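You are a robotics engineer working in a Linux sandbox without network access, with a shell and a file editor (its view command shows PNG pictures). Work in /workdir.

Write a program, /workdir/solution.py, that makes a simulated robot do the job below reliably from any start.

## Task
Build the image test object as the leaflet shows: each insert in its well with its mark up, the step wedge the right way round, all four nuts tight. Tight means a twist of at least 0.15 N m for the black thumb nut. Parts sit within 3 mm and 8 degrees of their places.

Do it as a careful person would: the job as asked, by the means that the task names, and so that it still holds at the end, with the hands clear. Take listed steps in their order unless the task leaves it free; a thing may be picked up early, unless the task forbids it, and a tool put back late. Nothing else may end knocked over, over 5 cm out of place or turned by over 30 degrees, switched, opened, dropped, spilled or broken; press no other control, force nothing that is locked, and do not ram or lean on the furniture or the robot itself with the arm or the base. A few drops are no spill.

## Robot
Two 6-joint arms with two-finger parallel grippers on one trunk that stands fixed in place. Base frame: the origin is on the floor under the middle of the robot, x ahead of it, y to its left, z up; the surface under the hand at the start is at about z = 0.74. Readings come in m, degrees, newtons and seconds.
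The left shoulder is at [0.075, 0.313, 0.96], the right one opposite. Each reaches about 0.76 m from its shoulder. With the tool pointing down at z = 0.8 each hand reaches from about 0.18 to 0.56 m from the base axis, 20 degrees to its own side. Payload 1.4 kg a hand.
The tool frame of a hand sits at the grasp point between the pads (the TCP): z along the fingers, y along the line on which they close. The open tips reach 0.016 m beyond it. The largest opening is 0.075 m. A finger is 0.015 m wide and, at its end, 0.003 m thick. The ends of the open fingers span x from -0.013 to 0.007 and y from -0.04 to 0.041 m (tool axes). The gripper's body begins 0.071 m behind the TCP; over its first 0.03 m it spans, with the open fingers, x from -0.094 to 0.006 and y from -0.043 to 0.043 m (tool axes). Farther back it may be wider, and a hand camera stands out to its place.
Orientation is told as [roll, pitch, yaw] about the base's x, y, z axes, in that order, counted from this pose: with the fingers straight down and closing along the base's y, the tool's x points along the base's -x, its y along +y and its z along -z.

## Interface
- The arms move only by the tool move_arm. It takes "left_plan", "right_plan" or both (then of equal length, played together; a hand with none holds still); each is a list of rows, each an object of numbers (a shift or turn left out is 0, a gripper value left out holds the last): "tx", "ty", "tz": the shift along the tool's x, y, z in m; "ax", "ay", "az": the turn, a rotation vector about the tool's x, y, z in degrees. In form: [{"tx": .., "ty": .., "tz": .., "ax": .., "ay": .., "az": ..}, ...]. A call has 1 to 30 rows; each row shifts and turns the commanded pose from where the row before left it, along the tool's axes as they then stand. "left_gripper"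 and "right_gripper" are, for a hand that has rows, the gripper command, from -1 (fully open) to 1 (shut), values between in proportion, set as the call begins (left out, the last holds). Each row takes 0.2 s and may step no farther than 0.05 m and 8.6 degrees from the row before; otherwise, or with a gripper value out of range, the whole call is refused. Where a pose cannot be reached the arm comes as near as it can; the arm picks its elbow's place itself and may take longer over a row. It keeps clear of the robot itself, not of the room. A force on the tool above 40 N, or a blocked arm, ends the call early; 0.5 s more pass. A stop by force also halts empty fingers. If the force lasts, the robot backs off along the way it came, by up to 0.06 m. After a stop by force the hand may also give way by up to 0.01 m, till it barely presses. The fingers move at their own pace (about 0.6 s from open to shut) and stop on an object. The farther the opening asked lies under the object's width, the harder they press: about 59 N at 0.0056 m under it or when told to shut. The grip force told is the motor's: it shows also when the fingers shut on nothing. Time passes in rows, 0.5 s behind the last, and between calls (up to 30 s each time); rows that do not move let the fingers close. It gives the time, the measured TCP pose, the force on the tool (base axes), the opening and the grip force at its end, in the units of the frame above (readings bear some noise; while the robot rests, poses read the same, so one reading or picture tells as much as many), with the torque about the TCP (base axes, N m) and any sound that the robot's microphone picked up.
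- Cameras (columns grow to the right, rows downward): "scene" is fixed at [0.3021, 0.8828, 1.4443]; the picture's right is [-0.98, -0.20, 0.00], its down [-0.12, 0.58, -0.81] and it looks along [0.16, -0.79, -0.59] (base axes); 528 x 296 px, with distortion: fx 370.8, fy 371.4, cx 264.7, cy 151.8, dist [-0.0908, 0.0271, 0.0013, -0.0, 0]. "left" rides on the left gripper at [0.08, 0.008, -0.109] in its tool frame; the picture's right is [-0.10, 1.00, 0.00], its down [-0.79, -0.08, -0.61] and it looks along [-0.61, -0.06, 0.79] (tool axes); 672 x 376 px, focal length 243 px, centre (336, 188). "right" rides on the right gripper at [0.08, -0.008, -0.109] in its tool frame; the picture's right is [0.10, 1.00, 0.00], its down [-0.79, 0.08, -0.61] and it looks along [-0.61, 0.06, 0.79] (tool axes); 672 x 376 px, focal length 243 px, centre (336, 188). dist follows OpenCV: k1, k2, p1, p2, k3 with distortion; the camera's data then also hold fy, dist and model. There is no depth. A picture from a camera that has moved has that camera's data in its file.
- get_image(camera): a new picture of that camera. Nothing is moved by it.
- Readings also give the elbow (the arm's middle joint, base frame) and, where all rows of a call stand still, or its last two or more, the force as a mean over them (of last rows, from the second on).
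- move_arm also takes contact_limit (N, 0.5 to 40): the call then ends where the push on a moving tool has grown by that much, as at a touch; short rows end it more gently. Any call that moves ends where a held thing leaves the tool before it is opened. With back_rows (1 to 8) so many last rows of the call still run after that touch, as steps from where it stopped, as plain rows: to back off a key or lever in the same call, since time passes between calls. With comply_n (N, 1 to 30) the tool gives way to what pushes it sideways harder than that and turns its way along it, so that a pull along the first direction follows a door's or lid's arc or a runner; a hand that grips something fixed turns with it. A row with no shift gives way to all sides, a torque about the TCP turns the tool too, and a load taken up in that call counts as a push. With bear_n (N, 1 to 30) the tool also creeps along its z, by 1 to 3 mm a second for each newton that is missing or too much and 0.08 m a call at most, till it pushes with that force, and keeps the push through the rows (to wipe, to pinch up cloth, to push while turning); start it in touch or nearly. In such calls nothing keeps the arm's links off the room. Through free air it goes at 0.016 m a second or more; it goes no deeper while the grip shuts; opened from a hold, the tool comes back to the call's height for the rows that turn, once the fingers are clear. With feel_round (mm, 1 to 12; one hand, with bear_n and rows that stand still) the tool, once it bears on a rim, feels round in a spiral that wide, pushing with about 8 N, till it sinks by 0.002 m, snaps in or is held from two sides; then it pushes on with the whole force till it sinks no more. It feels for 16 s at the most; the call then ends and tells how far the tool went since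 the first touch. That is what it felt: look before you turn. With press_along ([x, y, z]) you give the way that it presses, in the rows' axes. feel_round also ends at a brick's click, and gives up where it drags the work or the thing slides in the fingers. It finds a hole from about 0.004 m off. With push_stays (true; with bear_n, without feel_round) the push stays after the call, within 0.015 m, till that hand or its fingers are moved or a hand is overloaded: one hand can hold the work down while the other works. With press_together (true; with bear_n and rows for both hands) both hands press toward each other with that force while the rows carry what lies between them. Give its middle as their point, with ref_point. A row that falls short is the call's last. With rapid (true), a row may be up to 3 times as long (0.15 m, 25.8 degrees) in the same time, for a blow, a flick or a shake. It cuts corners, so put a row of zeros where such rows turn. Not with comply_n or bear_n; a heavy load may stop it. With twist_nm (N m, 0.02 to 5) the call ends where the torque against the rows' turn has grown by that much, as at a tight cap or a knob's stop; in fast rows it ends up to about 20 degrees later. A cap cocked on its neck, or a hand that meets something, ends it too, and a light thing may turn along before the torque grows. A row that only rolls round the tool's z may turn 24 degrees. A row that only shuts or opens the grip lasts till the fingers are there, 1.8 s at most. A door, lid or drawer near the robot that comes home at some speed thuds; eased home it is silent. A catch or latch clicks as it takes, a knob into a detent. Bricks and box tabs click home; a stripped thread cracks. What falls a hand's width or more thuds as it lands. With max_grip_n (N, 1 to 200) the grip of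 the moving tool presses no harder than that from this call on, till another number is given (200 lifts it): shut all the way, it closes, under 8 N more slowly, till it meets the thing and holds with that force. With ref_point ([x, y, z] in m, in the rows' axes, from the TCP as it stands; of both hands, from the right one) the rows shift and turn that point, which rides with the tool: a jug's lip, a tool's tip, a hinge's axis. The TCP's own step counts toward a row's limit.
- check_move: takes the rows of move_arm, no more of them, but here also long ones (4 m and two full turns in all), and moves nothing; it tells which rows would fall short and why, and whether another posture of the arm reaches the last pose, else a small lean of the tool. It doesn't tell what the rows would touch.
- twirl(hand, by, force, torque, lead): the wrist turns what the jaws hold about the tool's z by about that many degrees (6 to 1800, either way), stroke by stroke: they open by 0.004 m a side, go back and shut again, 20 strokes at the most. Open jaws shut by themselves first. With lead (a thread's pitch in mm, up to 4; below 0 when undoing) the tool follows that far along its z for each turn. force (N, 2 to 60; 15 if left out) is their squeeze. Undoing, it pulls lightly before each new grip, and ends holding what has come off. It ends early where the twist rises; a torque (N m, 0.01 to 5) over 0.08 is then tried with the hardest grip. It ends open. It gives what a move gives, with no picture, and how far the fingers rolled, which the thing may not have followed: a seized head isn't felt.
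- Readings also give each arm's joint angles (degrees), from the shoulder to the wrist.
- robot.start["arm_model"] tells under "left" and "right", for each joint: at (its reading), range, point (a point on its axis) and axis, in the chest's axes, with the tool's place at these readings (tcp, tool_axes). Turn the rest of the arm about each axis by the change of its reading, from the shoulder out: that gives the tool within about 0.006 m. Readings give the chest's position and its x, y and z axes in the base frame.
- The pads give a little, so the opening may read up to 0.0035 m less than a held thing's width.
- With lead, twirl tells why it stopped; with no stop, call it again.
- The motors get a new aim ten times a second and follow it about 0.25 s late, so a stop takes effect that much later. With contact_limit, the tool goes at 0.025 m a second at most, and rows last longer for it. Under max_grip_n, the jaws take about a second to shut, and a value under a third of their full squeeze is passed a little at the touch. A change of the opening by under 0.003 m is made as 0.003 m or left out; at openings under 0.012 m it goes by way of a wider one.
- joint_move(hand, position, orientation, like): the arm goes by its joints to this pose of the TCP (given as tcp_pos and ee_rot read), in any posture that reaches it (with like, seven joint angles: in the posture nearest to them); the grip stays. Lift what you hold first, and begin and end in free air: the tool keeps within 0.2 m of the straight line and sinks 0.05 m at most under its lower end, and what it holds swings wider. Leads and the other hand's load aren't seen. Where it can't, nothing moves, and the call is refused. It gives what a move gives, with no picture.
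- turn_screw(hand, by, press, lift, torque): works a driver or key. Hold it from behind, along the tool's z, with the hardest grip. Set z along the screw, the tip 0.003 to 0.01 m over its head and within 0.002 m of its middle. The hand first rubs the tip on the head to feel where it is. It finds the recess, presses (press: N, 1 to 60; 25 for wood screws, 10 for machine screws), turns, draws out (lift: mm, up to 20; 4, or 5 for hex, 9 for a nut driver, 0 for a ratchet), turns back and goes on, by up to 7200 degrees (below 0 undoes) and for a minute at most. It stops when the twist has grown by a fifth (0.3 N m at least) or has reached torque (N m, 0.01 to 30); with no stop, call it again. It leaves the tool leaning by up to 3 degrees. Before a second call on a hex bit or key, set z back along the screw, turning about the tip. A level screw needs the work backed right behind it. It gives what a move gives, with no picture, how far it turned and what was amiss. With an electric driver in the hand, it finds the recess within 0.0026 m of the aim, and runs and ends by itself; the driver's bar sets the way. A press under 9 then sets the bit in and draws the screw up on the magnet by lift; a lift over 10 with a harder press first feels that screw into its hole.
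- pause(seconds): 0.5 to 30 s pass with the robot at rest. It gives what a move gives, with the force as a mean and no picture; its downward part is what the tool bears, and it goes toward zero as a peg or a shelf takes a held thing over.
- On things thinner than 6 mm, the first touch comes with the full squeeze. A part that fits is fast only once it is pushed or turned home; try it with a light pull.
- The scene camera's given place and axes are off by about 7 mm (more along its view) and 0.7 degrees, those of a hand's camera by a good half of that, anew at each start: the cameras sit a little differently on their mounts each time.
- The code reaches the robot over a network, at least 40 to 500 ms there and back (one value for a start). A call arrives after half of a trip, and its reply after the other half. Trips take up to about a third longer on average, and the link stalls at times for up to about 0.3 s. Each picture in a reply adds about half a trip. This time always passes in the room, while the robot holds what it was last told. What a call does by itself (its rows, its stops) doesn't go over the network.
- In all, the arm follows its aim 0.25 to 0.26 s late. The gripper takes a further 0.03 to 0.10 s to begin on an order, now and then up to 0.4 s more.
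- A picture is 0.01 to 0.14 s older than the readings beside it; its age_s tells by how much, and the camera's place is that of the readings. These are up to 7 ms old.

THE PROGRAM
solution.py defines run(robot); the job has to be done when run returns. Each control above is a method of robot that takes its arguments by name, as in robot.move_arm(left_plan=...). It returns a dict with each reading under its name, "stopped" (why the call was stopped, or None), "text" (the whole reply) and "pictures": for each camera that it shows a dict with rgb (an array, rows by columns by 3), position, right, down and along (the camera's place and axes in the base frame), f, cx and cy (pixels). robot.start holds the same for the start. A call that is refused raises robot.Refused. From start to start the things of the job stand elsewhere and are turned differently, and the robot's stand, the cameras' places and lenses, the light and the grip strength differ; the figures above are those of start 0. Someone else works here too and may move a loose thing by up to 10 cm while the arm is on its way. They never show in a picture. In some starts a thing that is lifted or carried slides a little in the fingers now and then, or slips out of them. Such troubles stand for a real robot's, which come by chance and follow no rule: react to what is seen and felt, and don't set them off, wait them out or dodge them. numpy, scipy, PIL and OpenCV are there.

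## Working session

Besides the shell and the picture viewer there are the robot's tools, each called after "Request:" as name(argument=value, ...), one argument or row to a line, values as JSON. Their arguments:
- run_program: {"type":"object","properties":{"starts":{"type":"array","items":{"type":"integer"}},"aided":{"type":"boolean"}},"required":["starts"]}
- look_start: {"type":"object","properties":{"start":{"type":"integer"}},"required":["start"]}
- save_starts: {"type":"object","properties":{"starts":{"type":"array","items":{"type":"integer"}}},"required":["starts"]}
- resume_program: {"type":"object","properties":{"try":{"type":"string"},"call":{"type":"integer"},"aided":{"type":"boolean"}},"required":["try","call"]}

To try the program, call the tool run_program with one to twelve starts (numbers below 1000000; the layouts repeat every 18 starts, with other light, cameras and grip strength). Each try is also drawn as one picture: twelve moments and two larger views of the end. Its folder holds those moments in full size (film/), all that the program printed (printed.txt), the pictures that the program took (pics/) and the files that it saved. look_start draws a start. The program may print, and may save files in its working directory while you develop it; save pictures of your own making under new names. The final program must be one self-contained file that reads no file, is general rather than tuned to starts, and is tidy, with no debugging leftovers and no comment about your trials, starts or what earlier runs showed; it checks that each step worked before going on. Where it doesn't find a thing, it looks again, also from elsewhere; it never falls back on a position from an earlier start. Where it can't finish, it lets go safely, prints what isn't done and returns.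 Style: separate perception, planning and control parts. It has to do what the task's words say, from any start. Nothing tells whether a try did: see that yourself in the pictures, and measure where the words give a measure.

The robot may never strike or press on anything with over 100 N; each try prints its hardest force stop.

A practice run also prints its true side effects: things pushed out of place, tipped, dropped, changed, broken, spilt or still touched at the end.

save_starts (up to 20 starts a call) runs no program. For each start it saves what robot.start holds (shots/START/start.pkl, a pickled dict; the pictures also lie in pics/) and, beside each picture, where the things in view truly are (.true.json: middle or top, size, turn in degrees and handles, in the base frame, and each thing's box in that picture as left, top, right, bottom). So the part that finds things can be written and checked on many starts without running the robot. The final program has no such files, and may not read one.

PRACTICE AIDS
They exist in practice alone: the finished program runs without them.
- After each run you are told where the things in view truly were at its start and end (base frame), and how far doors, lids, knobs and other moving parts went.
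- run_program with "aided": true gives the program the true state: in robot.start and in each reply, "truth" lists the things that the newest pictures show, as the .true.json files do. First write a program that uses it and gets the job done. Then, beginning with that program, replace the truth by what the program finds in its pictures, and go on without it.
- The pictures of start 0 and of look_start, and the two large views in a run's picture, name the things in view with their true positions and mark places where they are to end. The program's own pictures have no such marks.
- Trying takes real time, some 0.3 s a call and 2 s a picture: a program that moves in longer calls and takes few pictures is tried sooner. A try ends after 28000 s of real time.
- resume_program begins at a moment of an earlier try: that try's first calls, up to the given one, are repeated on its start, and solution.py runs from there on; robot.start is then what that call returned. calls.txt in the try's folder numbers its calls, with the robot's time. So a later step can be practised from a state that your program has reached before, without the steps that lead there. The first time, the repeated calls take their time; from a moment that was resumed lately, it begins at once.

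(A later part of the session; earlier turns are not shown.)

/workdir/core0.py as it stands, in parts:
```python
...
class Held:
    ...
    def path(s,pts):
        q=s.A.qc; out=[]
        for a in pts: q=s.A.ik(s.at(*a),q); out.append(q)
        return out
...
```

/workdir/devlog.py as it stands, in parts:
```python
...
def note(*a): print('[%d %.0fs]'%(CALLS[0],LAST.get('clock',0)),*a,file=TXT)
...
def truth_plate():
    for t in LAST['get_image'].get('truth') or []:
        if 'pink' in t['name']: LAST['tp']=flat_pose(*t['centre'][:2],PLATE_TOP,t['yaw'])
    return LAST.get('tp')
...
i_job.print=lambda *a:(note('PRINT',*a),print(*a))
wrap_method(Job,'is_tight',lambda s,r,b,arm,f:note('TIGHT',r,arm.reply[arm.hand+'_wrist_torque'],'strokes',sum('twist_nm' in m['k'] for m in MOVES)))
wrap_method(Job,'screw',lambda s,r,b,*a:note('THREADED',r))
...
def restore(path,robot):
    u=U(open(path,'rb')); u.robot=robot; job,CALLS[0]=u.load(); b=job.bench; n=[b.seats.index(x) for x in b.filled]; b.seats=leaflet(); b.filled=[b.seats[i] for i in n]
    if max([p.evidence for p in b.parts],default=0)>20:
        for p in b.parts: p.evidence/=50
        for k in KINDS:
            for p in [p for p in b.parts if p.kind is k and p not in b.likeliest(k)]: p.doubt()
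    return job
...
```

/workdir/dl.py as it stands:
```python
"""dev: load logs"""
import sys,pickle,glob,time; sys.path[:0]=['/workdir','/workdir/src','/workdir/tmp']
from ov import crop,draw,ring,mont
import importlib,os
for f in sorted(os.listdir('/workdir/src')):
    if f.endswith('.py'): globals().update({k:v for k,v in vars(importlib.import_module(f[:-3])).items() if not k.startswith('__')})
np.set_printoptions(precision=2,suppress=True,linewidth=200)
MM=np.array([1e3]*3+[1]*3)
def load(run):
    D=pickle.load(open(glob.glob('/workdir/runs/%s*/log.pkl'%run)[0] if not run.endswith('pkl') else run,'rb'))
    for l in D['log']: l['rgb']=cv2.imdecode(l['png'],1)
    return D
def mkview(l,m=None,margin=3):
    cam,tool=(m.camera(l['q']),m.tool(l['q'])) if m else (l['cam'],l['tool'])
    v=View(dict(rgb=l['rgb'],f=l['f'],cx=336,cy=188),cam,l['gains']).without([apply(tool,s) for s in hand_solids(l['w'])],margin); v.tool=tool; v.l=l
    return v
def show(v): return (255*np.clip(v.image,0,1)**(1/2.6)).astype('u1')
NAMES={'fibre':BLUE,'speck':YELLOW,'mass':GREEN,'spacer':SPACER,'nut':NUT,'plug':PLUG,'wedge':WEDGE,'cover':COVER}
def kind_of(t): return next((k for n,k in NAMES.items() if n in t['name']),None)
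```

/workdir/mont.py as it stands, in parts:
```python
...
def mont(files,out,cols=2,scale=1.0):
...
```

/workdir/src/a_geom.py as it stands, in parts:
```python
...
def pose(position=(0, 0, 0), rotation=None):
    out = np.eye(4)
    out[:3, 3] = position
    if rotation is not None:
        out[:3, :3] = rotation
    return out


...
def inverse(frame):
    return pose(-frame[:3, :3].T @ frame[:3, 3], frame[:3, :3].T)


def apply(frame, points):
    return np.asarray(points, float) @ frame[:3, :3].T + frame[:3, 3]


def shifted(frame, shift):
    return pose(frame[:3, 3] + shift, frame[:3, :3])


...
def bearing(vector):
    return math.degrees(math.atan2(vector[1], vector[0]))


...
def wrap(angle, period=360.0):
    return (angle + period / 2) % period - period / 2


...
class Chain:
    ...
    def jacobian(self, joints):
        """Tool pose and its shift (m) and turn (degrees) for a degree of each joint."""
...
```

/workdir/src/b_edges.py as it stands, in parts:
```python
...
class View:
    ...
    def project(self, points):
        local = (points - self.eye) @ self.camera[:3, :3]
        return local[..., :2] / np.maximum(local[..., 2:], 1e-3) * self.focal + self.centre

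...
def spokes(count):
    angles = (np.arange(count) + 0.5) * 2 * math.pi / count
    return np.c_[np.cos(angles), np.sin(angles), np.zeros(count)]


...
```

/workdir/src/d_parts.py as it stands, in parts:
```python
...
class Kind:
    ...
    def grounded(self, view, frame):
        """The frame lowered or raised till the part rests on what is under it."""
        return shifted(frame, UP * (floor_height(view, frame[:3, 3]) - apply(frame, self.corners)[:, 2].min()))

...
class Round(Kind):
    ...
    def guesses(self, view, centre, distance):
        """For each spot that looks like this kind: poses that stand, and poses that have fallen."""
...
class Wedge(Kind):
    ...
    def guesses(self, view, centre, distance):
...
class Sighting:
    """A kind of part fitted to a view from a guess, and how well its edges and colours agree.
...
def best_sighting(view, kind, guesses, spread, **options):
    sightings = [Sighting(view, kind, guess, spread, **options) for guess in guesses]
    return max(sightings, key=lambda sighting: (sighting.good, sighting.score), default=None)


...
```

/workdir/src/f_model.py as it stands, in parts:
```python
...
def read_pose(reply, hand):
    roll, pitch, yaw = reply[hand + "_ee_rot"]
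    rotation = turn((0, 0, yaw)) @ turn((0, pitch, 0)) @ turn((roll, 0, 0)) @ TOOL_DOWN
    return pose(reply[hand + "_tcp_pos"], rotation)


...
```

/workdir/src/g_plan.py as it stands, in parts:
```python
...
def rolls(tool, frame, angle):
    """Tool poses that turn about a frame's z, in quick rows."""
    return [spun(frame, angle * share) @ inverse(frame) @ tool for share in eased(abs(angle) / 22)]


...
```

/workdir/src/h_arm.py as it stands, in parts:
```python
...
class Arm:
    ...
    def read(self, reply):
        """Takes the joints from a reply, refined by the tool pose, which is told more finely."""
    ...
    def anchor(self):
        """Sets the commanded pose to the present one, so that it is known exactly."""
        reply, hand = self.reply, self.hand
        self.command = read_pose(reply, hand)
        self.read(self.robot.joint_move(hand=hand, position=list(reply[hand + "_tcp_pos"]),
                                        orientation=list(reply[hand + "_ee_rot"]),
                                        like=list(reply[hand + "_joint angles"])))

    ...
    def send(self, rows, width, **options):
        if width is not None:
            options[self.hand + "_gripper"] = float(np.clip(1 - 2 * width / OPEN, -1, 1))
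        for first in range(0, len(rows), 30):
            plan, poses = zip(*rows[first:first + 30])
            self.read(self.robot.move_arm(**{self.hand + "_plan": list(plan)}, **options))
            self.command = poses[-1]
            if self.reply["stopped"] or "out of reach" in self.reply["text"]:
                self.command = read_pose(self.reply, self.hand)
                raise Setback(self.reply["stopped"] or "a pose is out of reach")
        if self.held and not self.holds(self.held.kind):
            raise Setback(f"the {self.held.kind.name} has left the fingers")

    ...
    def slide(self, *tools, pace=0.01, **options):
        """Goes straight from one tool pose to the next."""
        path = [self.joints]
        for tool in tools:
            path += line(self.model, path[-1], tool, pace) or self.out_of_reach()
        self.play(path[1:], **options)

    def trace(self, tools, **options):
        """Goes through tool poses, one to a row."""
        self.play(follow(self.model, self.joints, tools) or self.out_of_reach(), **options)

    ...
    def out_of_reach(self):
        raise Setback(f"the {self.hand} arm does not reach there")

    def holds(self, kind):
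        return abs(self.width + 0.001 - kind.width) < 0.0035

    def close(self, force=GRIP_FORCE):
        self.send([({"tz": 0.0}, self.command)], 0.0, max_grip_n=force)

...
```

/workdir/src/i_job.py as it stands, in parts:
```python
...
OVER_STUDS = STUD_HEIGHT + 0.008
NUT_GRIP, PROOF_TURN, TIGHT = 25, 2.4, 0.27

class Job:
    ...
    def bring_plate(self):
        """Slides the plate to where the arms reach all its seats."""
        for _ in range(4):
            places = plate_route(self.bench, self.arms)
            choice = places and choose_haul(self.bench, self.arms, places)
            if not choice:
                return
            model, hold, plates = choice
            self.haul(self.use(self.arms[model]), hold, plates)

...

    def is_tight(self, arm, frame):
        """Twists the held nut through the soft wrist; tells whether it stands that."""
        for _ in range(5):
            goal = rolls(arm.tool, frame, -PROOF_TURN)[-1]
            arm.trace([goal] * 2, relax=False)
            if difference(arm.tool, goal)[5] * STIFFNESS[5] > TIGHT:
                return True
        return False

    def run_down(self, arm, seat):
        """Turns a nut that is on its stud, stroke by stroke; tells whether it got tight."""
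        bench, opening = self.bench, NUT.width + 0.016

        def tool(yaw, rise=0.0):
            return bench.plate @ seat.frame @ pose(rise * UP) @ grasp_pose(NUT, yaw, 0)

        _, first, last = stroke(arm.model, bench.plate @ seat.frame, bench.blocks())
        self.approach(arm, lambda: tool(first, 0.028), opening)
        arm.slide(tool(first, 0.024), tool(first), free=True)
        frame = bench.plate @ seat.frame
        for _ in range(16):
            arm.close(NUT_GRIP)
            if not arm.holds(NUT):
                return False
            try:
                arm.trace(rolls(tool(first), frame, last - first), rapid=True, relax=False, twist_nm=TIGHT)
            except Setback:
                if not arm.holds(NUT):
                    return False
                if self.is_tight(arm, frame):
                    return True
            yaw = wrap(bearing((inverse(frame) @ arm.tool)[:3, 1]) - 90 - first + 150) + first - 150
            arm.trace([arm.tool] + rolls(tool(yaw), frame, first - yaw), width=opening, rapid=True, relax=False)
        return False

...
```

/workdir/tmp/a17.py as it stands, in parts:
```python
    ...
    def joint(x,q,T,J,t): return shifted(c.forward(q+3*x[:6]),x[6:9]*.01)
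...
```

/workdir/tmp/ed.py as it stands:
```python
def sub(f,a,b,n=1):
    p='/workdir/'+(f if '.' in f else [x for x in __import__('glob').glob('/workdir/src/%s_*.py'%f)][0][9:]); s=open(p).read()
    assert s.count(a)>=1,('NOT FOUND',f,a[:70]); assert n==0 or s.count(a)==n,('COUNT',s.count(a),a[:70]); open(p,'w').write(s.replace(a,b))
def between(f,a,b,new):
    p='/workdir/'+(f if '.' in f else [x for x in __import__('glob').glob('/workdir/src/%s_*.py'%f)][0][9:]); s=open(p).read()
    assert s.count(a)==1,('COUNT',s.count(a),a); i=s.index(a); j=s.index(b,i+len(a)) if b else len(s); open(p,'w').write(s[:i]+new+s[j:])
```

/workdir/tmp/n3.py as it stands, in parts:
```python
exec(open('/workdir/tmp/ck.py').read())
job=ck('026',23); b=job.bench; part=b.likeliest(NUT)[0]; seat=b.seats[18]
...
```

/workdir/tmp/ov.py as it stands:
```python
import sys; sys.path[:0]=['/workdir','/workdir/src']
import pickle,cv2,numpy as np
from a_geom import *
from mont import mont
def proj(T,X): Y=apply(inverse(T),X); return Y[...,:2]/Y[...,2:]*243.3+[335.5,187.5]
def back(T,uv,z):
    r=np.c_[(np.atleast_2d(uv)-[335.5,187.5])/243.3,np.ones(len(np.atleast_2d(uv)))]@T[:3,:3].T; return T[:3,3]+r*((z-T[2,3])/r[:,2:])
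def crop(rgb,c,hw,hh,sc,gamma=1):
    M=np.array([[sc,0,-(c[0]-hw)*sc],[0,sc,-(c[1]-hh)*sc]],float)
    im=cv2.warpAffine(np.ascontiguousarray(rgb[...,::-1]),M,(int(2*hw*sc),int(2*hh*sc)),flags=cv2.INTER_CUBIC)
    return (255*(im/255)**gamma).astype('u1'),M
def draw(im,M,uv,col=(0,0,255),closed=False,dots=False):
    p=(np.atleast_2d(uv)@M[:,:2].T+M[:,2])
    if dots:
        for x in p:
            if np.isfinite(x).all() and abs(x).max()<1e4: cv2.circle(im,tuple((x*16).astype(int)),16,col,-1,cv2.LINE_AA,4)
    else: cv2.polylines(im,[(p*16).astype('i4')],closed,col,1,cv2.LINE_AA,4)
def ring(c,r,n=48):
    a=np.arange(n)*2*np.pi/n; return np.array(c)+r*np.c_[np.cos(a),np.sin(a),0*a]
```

```bash
cd /workdir && ./lg 027 "EXP|SOUND|STOP|Error" 170
```

```text
== /workdir/runs/027_start0/dev.txt
[350 731s] EXP before ['pink 101.0 z766.00', 'pink 101.0 z766.00']
[353 737s] EXP 25 2.4 went 1.0 lag 1.4 dq [-0.3 -0.3 1.9] tau [-76.9 -27.3 -13.] Mz 0.18 w 0.023 22.6
[354 738s] EXP 25 2.4 went 0.7 lag 1.7 dq [-0.3 -0.4 2.1] tau [-79. -14.6 -14.7] Mz 0.16 w 0.023 22.8
[355 739s] EXP 25 2.4 went 0.8 lag 1.6 dq [-0.3 -0.4 2.] tau [-66.6 7.6 -17.3] Mz 0.17 w 0.023 22.4
[356 740s] EXP 25 2.4 went 0.9 lag 1.5 dq [-0.3 -0.3 1.9] tau [-83.3 -9.4 -13.9] Mz 0.14 w 0.023 22.6
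[357 741s] EXP 25 2.4 went 0.8 lag 1.6 dq [-0.3 -0.3 2.] tau [-45.9 -33.7 -5.6] Mz 0.11 w 0.023 22.0
[362 745s] EXP after ['pink 101.0 z766.00', 'pink 101.0 z766.00']
[366 747s] EXP before ['pink 101.0 z766.00', 'pink 101.0 z766.00']
[369 753s] EXP 59 1 went 0.2 lag 0.8 dq [0.2 -0.3 1.6] tau [-73.7 -5.3 -6.7] Mz 0.12 w 0.0227 58.6
[370 754s] EXP 59 1.5 went 0.1 lag 1.4 dq [-0.3 -0.4 2.] tau [45.2 -10.1 -14.3] Mz 0.17 w 0.0227 58.7
[371 755s] EXP 59 2 went 0.2 lag 1.8 dq [-0.2 -0.3 2.4] tau [-7.8 -16.3 -24.1] Mz 0.27 w 0.0227 58.9
[372 756s] EXP 59 2.4 went 0.3 lag 2.1 dq [-0.2 -0.3 2.7] tau [-68. -11.9 -27.3] Mz 0.29 w 0.0227 59.0
[373 757s] EXP 59 2.4 went 0.2 lag 2.2 dq [-0.2 -0.3 2.7] tau [-34. -20.7 -28.3] Mz 0.31 w 0.0227 58.8
[374 758s] EXP 59 2.4 went 0.2 lag 2.2 dq [-0.2 -0.3 2.7] tau [-19.7 -8.7 -28.3] Mz 0.29 w 0.0227 58.6
[375 759s] EXP 59 3 went 0.5 lag 2.5 dq [-0.2 -0.4 3.] tau [-10.6 -4.7 -35.2] Mz 0.4 w 0.0227 59.2
[376 760s] EXP 59 3 went 0.3 lag 2.7 dq [-0.2 -0.3 3.2] tau [-35.6 -17.6 -29.2] Mz 0.32 w 0.0227 59.0
[381 764s] EXP after ['pink 101.0 z766.00', 'pink 101.0 z766.00']
[385 767s] EXP before ['pink 101.0 z766.00', 'pink 101.0 z766.00']
[388 772s] EXP 59 -1 went -0.5 lag -0.5 dq [-0.1 -0.4 -0.7] tau [92.5 10.8 19.4] Mz -0.19 w 0.0227 59.4
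[389 773s] EXP 59 -1.5 went -0.3 lag -1.2 dq [-0.2 -0.4 -1.] tau [-60.7 -5.5 30.] Mz -0.26 w 0.0227 59.1
[390 774s] EXP 59 -2 went -0.4 lag -1.6 dq [-0.2 -0.4 -1.4] tau [-72.1 -2.4 28.7] Mz -0.27 w 0.0227 58.9
[391 775s] EXP 59 -2.4 went -0.7 lag -1.7 dq [0.2 -0.4 -1.5] tau [18.3 -2.7 31.3] Mz -0.31 w 0.0227 58.8
[392 776s] EXP 59 -2.4 went -0.7 lag -1.7 dq [0.1 -0.4 -1.5] tau [48. 10.2 30.6] Mz -0.32 w 0.0227 58.9
[393 777s] EXP 59 -3 went -1.2 lag -1.8 dq [-0.2 -0.8 -1.6] tau [-60.9 11.5 31.1] Mz -0.33 w 0.0227 59.1
[394 778s] EXP 59 -3 went -1.2 lag -1.8 dq [-0.3 -0.7 -1.6] tau [-53.8 11.2 31.3] Mz -0.33 w 0.0227 59.1
[395 780s] EXP 59 -3 went -1.3 lag -1.7 dq [-0.3 -0.7 -1.5] tau [-43.4 20.5 30.8] Mz -0.34 w 0.0227 58.8
[396 781s] EXP 59 -3 went -1.5 lag -1.5 dq [-0.3 -0.8 -1.3] tau [-38.9 25.6 28.1] Mz -0.31 w 0.0227 59.2
[397 782s] EXP 59 -3 went -1.5 lag -1.5 dq [-0.3 -0.8 -1.3] tau [-21.1 21.5 27.2] Mz -0.3 w 0.0227 58.8
[402 786s] EXP after ['pink 101.0 z766.00', 'pink 101.0 z766.00']
```

```bash
cd /workdir && cat > tmp/e4.py <<'E'
import sys; sys.path.insert(0,'/workdir/tmp')
from ed import *
between('i','    def is_tight(','    def run_down','''    def is_tight(self, arm, frame):
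        """Twists the nut, gripped hard, through the soft wrist; tells whether it stands that."""
        arm.close(200)
        for step in range(10):
            arm.trace([rolls(arm.tool, frame, -min(2 + step / 2, 3.5))[-1]] * 2, relax=False)
            if arm.twist() > TIGHT:
                return True
        return False

''')
sub('i','''            except Setback:
                if not arm.holds(NUT):
                    return False
                if self.is_tight(arm, frame):
                    return True
            yaw = wrap(bearing((inverse(frame) @ arm.tool)[:3, 1]) - 90 - first + 150) + first - 150
            arm.trace([arm.tool] + rolls(tool(yaw), frame, first - yaw), width''','''            except Setback:
                return arm.holds(NUT) and self.is_tight(arm, frame)
            arm.trace([arm.tool] + rolls(tool(last), frame, first - last), width''')
sub('i','NUT_GRIP, PROOF_TURN, TIGHT = 25, 2.4, 0.27','NUT_GRIP, TIGHT = 25, 0.27')
sub('i','''        for _ in range(4):
            tight''','''        for _ in range(6):
            tight''')
sub('h','''        self.command = read_pose(reply, hand)
        self.read(self.robot.joint_move''','''        self.command, self.adrift = read_pose(reply, hand), False
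        self.read(self.robot.joint_move''')
sub('h','''                self.command = read_pose(self.reply, self.hand)
''','''                self.command, self.adrift = read_pose(self.reply, self.hand), True
''')
sub('h','''            self.out_of_reach()
        points =''','''            self.out_of_reach()
        if self.adrift:
            self.anchor()
        points =''')
sub('h','''    def close(self''','''    def twist(self):
        """The torque against a clockwise turn: the lesser of that about the tool and that at the last joint."""
        force, torque = self.reply[self.hand + "_contact_force"], self.reply[self.hand + "_wrist_torque"]
        slopes = self.model.chain.jacobian(self.joints)[1][:, 5]
        return min(torque[2], (np.degrees(slopes[:3]) @ force + slopes[3:] @ torque) * np.sign(slopes[5]))

    def close(self''')
sub('devlog.py',"note('TIGHT',r,arm.reply[arm.hand+'_wrist_torque'],","note('TIGHT',r,'%.2f'%arm.twist(),")
sub('devlog.py',"    if max([p.evidence","    for a in job.arms.values(): a.adrift=True\n    if max([p.evidence")
E
python3 tmp/e4.py; echo '{"run":"026","ck":23}' > tmp/cfg.json
```

```text
(no output)
```

Request:
resume_program(
  try="026_start0",
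  call=513,
  aided=true,
)

```text
start 0: the program ran to its end; ended at 1123 s after 25 calls; force stops 0; side effects: ip nut is still touched; picture: runs/028_start0/film.png
truly, at the start (base frame, m): pink insert plate middle [0.534, 0.039, 0.766], turned 111.0 degrees; blue fibre insert middle [0.545, 0.29, 0.758], turned -90.0 degrees; yellow speck insert middle [0.649, 0.356, 0.758], turned -90.0 degrees; green mass insert middle [0.597, 0.224, 0.758], turned -90.0 degrees; green mass insert middle [0.649, 0.29, 0.758], turned -90.0 degrees; blue fibre insert middle [0.597, 0.356, 0.758], turned -90.0 degrees; yellow speck insert middle [0.545, 0.224, 0.758], turned -90.0 degrees; yellow speck insert middle [0.597, 0.29, 0.758], turned -90.0 degrees; green mass insert middle [0.545, 0.356, 0.758], turned -90.0 degrees; blue fibre insert middle [0.649, 0.224, 0.758], turned -90.0 degrees; step wedge middle [0.441, 0.254, 0.758], turned 0.0 degrees; clear cover plate middle [0.545, -0.176, 0.753], turned 0.0 degrees; red contrast plug middle [0.282, -0.231, 0.751], turned 0.0 degrees; white spacer middle [0.493, 0.356, 0.753], turned -90.0 degrees; white spacer middle [0.493, 0.29, 0.753], turned -90.0 degrees; white spacer middle [0.493, 0.224, 0.753], turned -90.0 degrees
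truly, at the end (base frame, m): pink insert plate middle [0.35, -0.003, 0.766], turned 97.0 degrees; blue fibre insert middle [0.32, -0.062, 0.764], turned 94.0 degrees; green mass insert middle [0.31, 0.014, 0.764], turned -173.0 degrees; blue fibre insert middle [0.386, 0.023, 0.764], turned -83.0 degrees; yellow speck insert middle [0.315, -0.024, 0.764], turned -119.0 degrees; yellow speck insert middle [0.347, 0.018, 0.764], turned 167.0 degrees; blue fibre insert middle [0.353, -0.019, 0.764], turned -85.0 degrees; step wedge middle [0.343, 0.055, 0.764], turned 97.0 degrees; clear cover plate middle [0.35, -0.003, 0.788], turned 97.0 degrees; red contrast plug middle [0.282, -0.231, 0.751], turned 0.0 degrees; white spacer middle [0.393, 0.088, 0.77], turned -136.0 degrees; white spacer middle [0.287, 0.075, 0.77], turned -154.0 degrees; white spacer middle [0.414, -0.083, 0.77], turned 136.0 degrees; white spacer middle [0.307, -0.095, 0.77], turned 169.0 degrees; black thumb nut middle [0.392, 0.09, 0.806], turned 85.0 degrees; black thumb nut middle [0.307, -0.095, 0.791], turned 123.0 degrees
Trying again: the nut is not where it was.
FAILED KeyError('yaw')
```

```bash
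cd /workdir; ./lg 028 "plate f|plate c|confirm|held|grasp|PRINT|TIGHT|THREAD|CONTACT|height|CHECK|search|SOUND|sink|tour |Error" 170 | head -50
```

```text
== /workdir/runs/028_start0/dev.txt
[513 0s] grasp nut [64.2 -27. 75.3] ('R', 30, array([30.4, 17.6]))
[516 1071s] confirm nut False d [0. 0. 0. 0. 0. 0.] err [-7.2 14. 2.3]
[516 1071s] PRINT Trying again: the nut is not where it was.
[521 1077s] searched nut [(array([65.1, -26.3, 75.4]), 0, np.float64(0.5))]
[521 1077s] grasp nut [65.1 -26.3 75.4] ('R', 30, array([30.4, 17.6]))
[523 1082s] confirm nut True d [-1. 2.2 0.3 -0. -0.1 0.] err [0.8 23. 3.2]
[530 1100s] grasp nut [30.6 17.9 74.9] ('L', 0, False)
[534 1111s] confirm nut True d [0.5 0.3 -1. -0.1 -0. -0.] err [-11.8 19.6 0.8]
[538 1122s] held q0.74 c0.97 s0.57 d [1.3 0.1 -1.5 0. -0.6 0.]
 if not bench.track_plate(arm.find_held(arm.look()) if arm.held else arm.look()):
KeyError: 'yaw'
```

```bash
cd /workdir && sed -i "s/if 'pink' in t\['name'\]/if 'insert plate' in t['name']/" devlog.py && ./r v3 028 2 1.1 516 523 534 538
```

```text
(no output)
```

View /workdir/tmp/m.png

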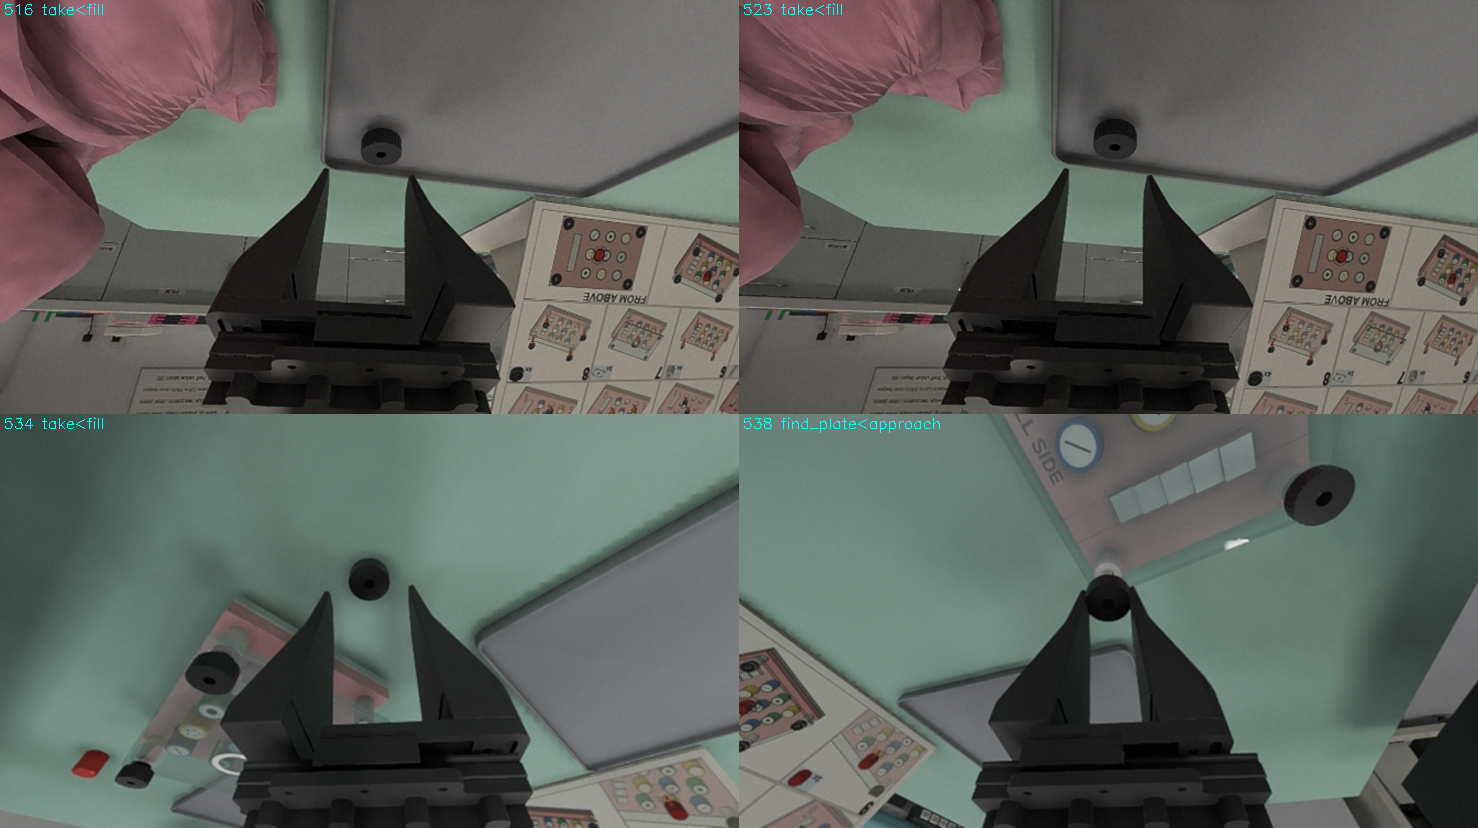

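Request:
resume_program(
  try="026_start0",
  call=513,
  aided=true,
)

```text
start 0: the program ran to its end; ended at 1277 s after 97 calls; force stops 0; side effects: none; picture: runs/029_start0/film.png
truly, at the start (base frame, m): pink insert plate middle [0.534, 0.039, 0.766], turned 111.0 degrees; blue fibre insert middle [0.545, 0.29, 0.758], turned -90.0 degrees; yellow speck insert middle [0.649, 0.356, 0.758], turned -90.0 degrees; green mass insert middle [0.597, 0.224, 0.758], turned -90.0 degrees; green mass insert middle [0.649, 0.29, 0.758], turned -90.0 degrees; blue fibre insert middle [0.597, 0.356, 0.758], turned -90.0 degrees; yellow speck insert middle [0.545, 0.224, 0.758], turned -90.0 degrees; yellow speck insert middle [0.597, 0.29, 0.758], turned -90.0 degrees; green mass insert middle [0.545, 0.356, 0.758], turned -90.0 degrees; blue fibre insert middle [0.649, 0.224, 0.758], turned -90.0 degrees; step wedge middle [0.441, 0.254, 0.758], turned 0.0 degrees; clear cover plate middle [0.545, -0.176, 0.753], turned 0.0 degrees; red contrast plug middle [0.282, -0.231, 0.751], turned 0.0 degrees; white spacer middle [0.493, 0.356, 0.753], turned -90.0 degrees; white spacer middle [0.493, 0.29, 0.753], turned -90.0 degrees; white spacer middle [0.493, 0.224, 0.753], turned -90.0 degrees
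truly, at the end (base frame, m): pink insert plate middle [0.351, -0.003, 0.766], turned 96.0 degrees; blue fibre insert middle [0.32, -0.061, 0.764], turned 93.0 degrees; yellow speck insert middle [0.395, -0.052, 0.764], turned -118.0 degrees; green mass insert middle [0.311, 0.014, 0.764], turned -173.0 degrees; green mass insert middle [0.391, -0.014, 0.764], turned -174.0 degrees; blue fibre insert middle [0.386, 0.024, 0.764], turned -85.0 degrees; yellow speck insert middle [0.315, -0.023, 0.764], turned -119.0 degrees; yellow speck insert middle [0.349, 0.019, 0.764], turned 167.0 degrees; green mass insert middle [0.357, -0.056, 0.764], turned 111.0 degrees; blue fibre insert middle [0.353, -0.019, 0.764], turned -85.0 degrees; step wedge middle [0.344, 0.056, 0.764], turned 97.0 degrees; clear cover plate middle [0.351, -0.003, 0.788], turned 96.0 degrees; red contrast plug middle [0.351, -0.003, 0.795], turned -28.0 degrees; white spacer middle [0.395, 0.088, 0.77], turned -136.0 degrees; white spacer middle [0.288, 0.077, 0.77], turned -155.0 degrees; white spacer middle [0.414, -0.083, 0.77], turned 135.0 degrees
Trying again: the nut is not where it was.
```

```bash
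cd /workdir; ./lg 029 "plate f|plate c|confirm|held|grasp|PRINT|TIGHT|THREAD|CONTACT|height|CHECK|search|SOUND|sink|tour |Error" 170 | tail -n +8 | head -50
```

```text
[530 1099s] grasp nut [30.6 17.9 74.8] ('L', 0, False)
[534 1111s] confirm nut True d [0.7 0.1 -0.7 -0.1 0. 0.] err [-12.8 18.5 0.7]
[538 1122s] held q0.73 c0.98 s0.57 d [1.6 0.1 -1.7 0. -0.4 0.]
[538 1122s] plate find_plate<approach n138 q0.85 d[0.9 -1.3 -0.5 0.3 0.7 -0.1] err[-8.9 16.6 -0.9 0.4 0.2 0.7]
[540 1127s] CONTACT nut 1.0
[544 1139s] THREADED True
[547 1143s] CHECKPOINT 24 call 547 cpu 6
[550 1152s] plate find_plate<approach n130 q0.83 d[0.1 1.3 0.5 -0.7 -0.6 0.4] err[-8.7 17.9 -0.4 -0.3 -0.4 1.]
[591 1244s] TIGHT True 0.29 strokes 10
[595 1248s] plate check<tighten n159 q0.73 d[1.7 0.1 -0.9 0.4 -0.4 -0.8] err[-8.1 18. -1.2 0.1 -0.9 1.2]
[595 1248s] height 1.4 q0.76 c0.95 s1.00 true [0.9 0.6 0. -0.]
[595 1248s] CHECKPOINT 25 call 595 cpu 7
[595 1248s] grasp red plug [27.8 -22.2 75.2] ('R', 0, False)
[599 1257s] confirm red plug True d [-4.2 4.1 -1.7 0.1 -0.1 -0.] err [-8.1 13.3 -1.1]
[603 1266s] held q0.90 c0.68 s0.48 d [-1.5 0.2 1.3 -0.1 -1.9 0.]
[603 1266s] plate find_plate<approach n259 q0.75 d[-0.3 -1.4 0.7 -0.1 0.8 -0.] err[-8.4 16.6 -0.5 0. -0.1 1.2]
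[605 1271s] move slide<sink<put 7 miss [-0.4 0.5 3.9 0.3 0.2 -0.] w22.7 z818.4
[606 1273s] move slide<sink<put 3 miss [-0.8 0.1 2.6 0.1 0. 0.] w22.7 z813.0
[610 1277s] plate check n286 q0.82 d[-1.8 1.3 -0.4 -0.1 0.1 0.3] err[-10.2 17.9 -0.9 -0.1 -0. 1.5]
[610 1277s] height -1.8 q0.77 c0.78 s1.00 true [0. 0. 0. -0.]
[610 1277s] CHECKPOINT 26 call 610 cpu 8
```

```bash
cd /workdir; cat > tmp/n4.py <<'E'
from dl import *
D=load('029'); l=[l for l in D['log'] if l['call']==516][0]; v=mkview(l); ims=[]
c=np.array([.642,-.27,.753])
for likely,un in NUT.guesses(v,c,.05):
    b=best_sighting(v,NUT,likely,[0.006, 0.006, 0.002, 0.3, 0.3, 6]); print(likely[0][:3,3]*100,b.pose[:3,3]*100,b.quality,b.colour,b.share)
for g in [shifted(pose(c),s) for s in np.vstack([np.zeros(3),.006*spokes(6),.012*spokes(10)])]:
    b=Sighting(v,NUT,g,[0.006, 0.006, 0.001, 0.3, 0.3, 5]); print(b.pose[:3,3]*100,'%.2f %.2f'%(b.quality,b.colour),end='; ')
print(NUT.grounded(v,pose(c))[:3,3])
E
./r n4; cat tmp/b6.py | head -40; ls shots | tr '\n' ' '; ls runs
```

```text
[ 66.45 -26.1   75.1 ] [ 65.98 -26.03  75.23] 0.15466269656278098 0.9998689492543539 1.0
[ 66.9  -22.05  75.1 ] [ 67.25 -21.89  75.08] 0.19253966462051614 0.9928004794650608 0.7833333333333333
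[ 59.25 -29.25  75.1 ] [ 58.75 -29.42  75.16] 0.15276162657708744 0.9901637607150607 0.95
[ 64.45 -26.87  75.27] 0.12 1.00; [ 64.67 -26.23  75.41] 0.75 1.00; [ 64.72 -26.22  75.39] 0.72 1.00; [ 63.64 -26.53  75.28] 0.21 1.00; [ 63.68 -27.15  75.3 ] 0.13 1.00; [ 64.12 -27.35  75.3 ] 0.11 1.00; [ 64.62 -27.17  75.32] 0.14 1.00; [ 65.68 -26.6   75.3 ] 0.11 1.00; [ 64.66 -26.23  75.42] 0.73 1.00; [ 64.36 -25.9   75.29] 0.16 1.00; [ 63.53 -26.13  75.25] 0.23 1.00; [ 63.24 -26.47  75.27] 0.14 1.00; [ 62.99 -27.21  75.24] 0.21 1.00; [ 63.44 -28.03  75.3 ] 0.14 1.00; [ 63.81 -28.32  75.32] 0.17 1.00; [ 64.93 -28.32  75.3 ] 0.11 1.00; [ 65.02 -27.11  75.3 ] 0.18 1.00; [ 0.64 -0.27  0.75]
from dl import *
# survey candidates: per-view (quality,colour) lists for true and false parts
import e_bench
up=Part.update
def upd(s,g): s.hist=getattr(s,'hist',[])+[(g.quality,g.colour,g.share,g.range)]; up(s,g)
Part.update=upd
for run in sys.argv[1:]:
    D=load(run); B=Bench(); M={h:ArmModel(D['start'],h) for h in ('left','right')}; anchors={}; T={}
    LL=[l for l in D['log'] if 'fr' not in D and run!='018' or 'get_bearings' in l['tag'] or 'survey' in l['tag'] or (l['tag']=='look_at<tour' and l['call']<48)]
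    for h,m in M.items():
        L=[l for l in LL if l['h']==h]
        m.find_fingers([D['start']['pictures'][h],dict(rgb=L[0]['rgb'],f=L[0]['f'],cx=336,cy=188)],L[0]['w'])
        for l in L[:5]:
            v=mkview(l,m); f=B.track_plate(v,.2)
            if f: m.sightings.append((l['q'],inverse(v.camera)@f.pose,f.deviation,0)); B.plate=m.calibrate(anchors)
        anchors={0:B.plate}
    B.observe([mkview(l,M[l['h']]) for l in LL])
    for l in LL:
        for t in l['truth']: T[t['name'],tuple(t['centre'])]=t
    print(run)
    for k in KINDS:
        tr=[];fa=[]
        for p in B.parts:
            if p.kind is not k: continue
            d=min([np.linalg.norm(p.pose[:3,3]-t['centre']) for t in T.values() if kind_of(t) is k],default=1)
            e=sum(c*(1.5*q-.5)*q for q,c,s,r in p.hist)
            if d<.035: tr.append('%.1f/%d'%(e,len(p.hist)))
            else: fa.append('%.1f/%d(%.2f,%.2f)'%(e,len(p.hist),*p.pose[:2,3]))
        print('  ',k.name[:6],*tr,'  FALSE' if fa else '',*fa)
0 1 10 11 12 13 14 15 16 17 2 3 4 5 6 7 8 9 002_start1
003_start0
004_start0
005_start3
006_start3
007_start3
008_start3
009_start3
010_start3
011_start3
012_start3
013_start3
014_start12
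014_start4
014_start5
014_start7
015_start0
016_start0
016_start9
017_start0
018_start0
019_start0
020_start0
021_start0
022_start0
023_start0
024_start0
025_start0
026_start0
027_start0
028_start0
029_start0
```

```bash
cd /workdir && cat > tmp/n5.py <<'E'
from dl import *
ims=[]
for run,calls in (('025',(359,375,310)),('029',(603,610,595)),('023',(291,284))):
    D=load(run)
    for l in D['log']:
        if l['call'] in calls:
            v=mkview(l); P=(l['fit'] if l.get('fit') is not None else l['plate'])
            im,M=crop(show(v),v.project(apply(P,(0,0,.035))),45,36,4,1); cv2.putText(im,str(l['call']),(3,14),0,.5,(0,0,0)); ims.append(im)
mont(ims,'tmp/m.png',4,1)
E
./r n5
```

```text
(no output)
```

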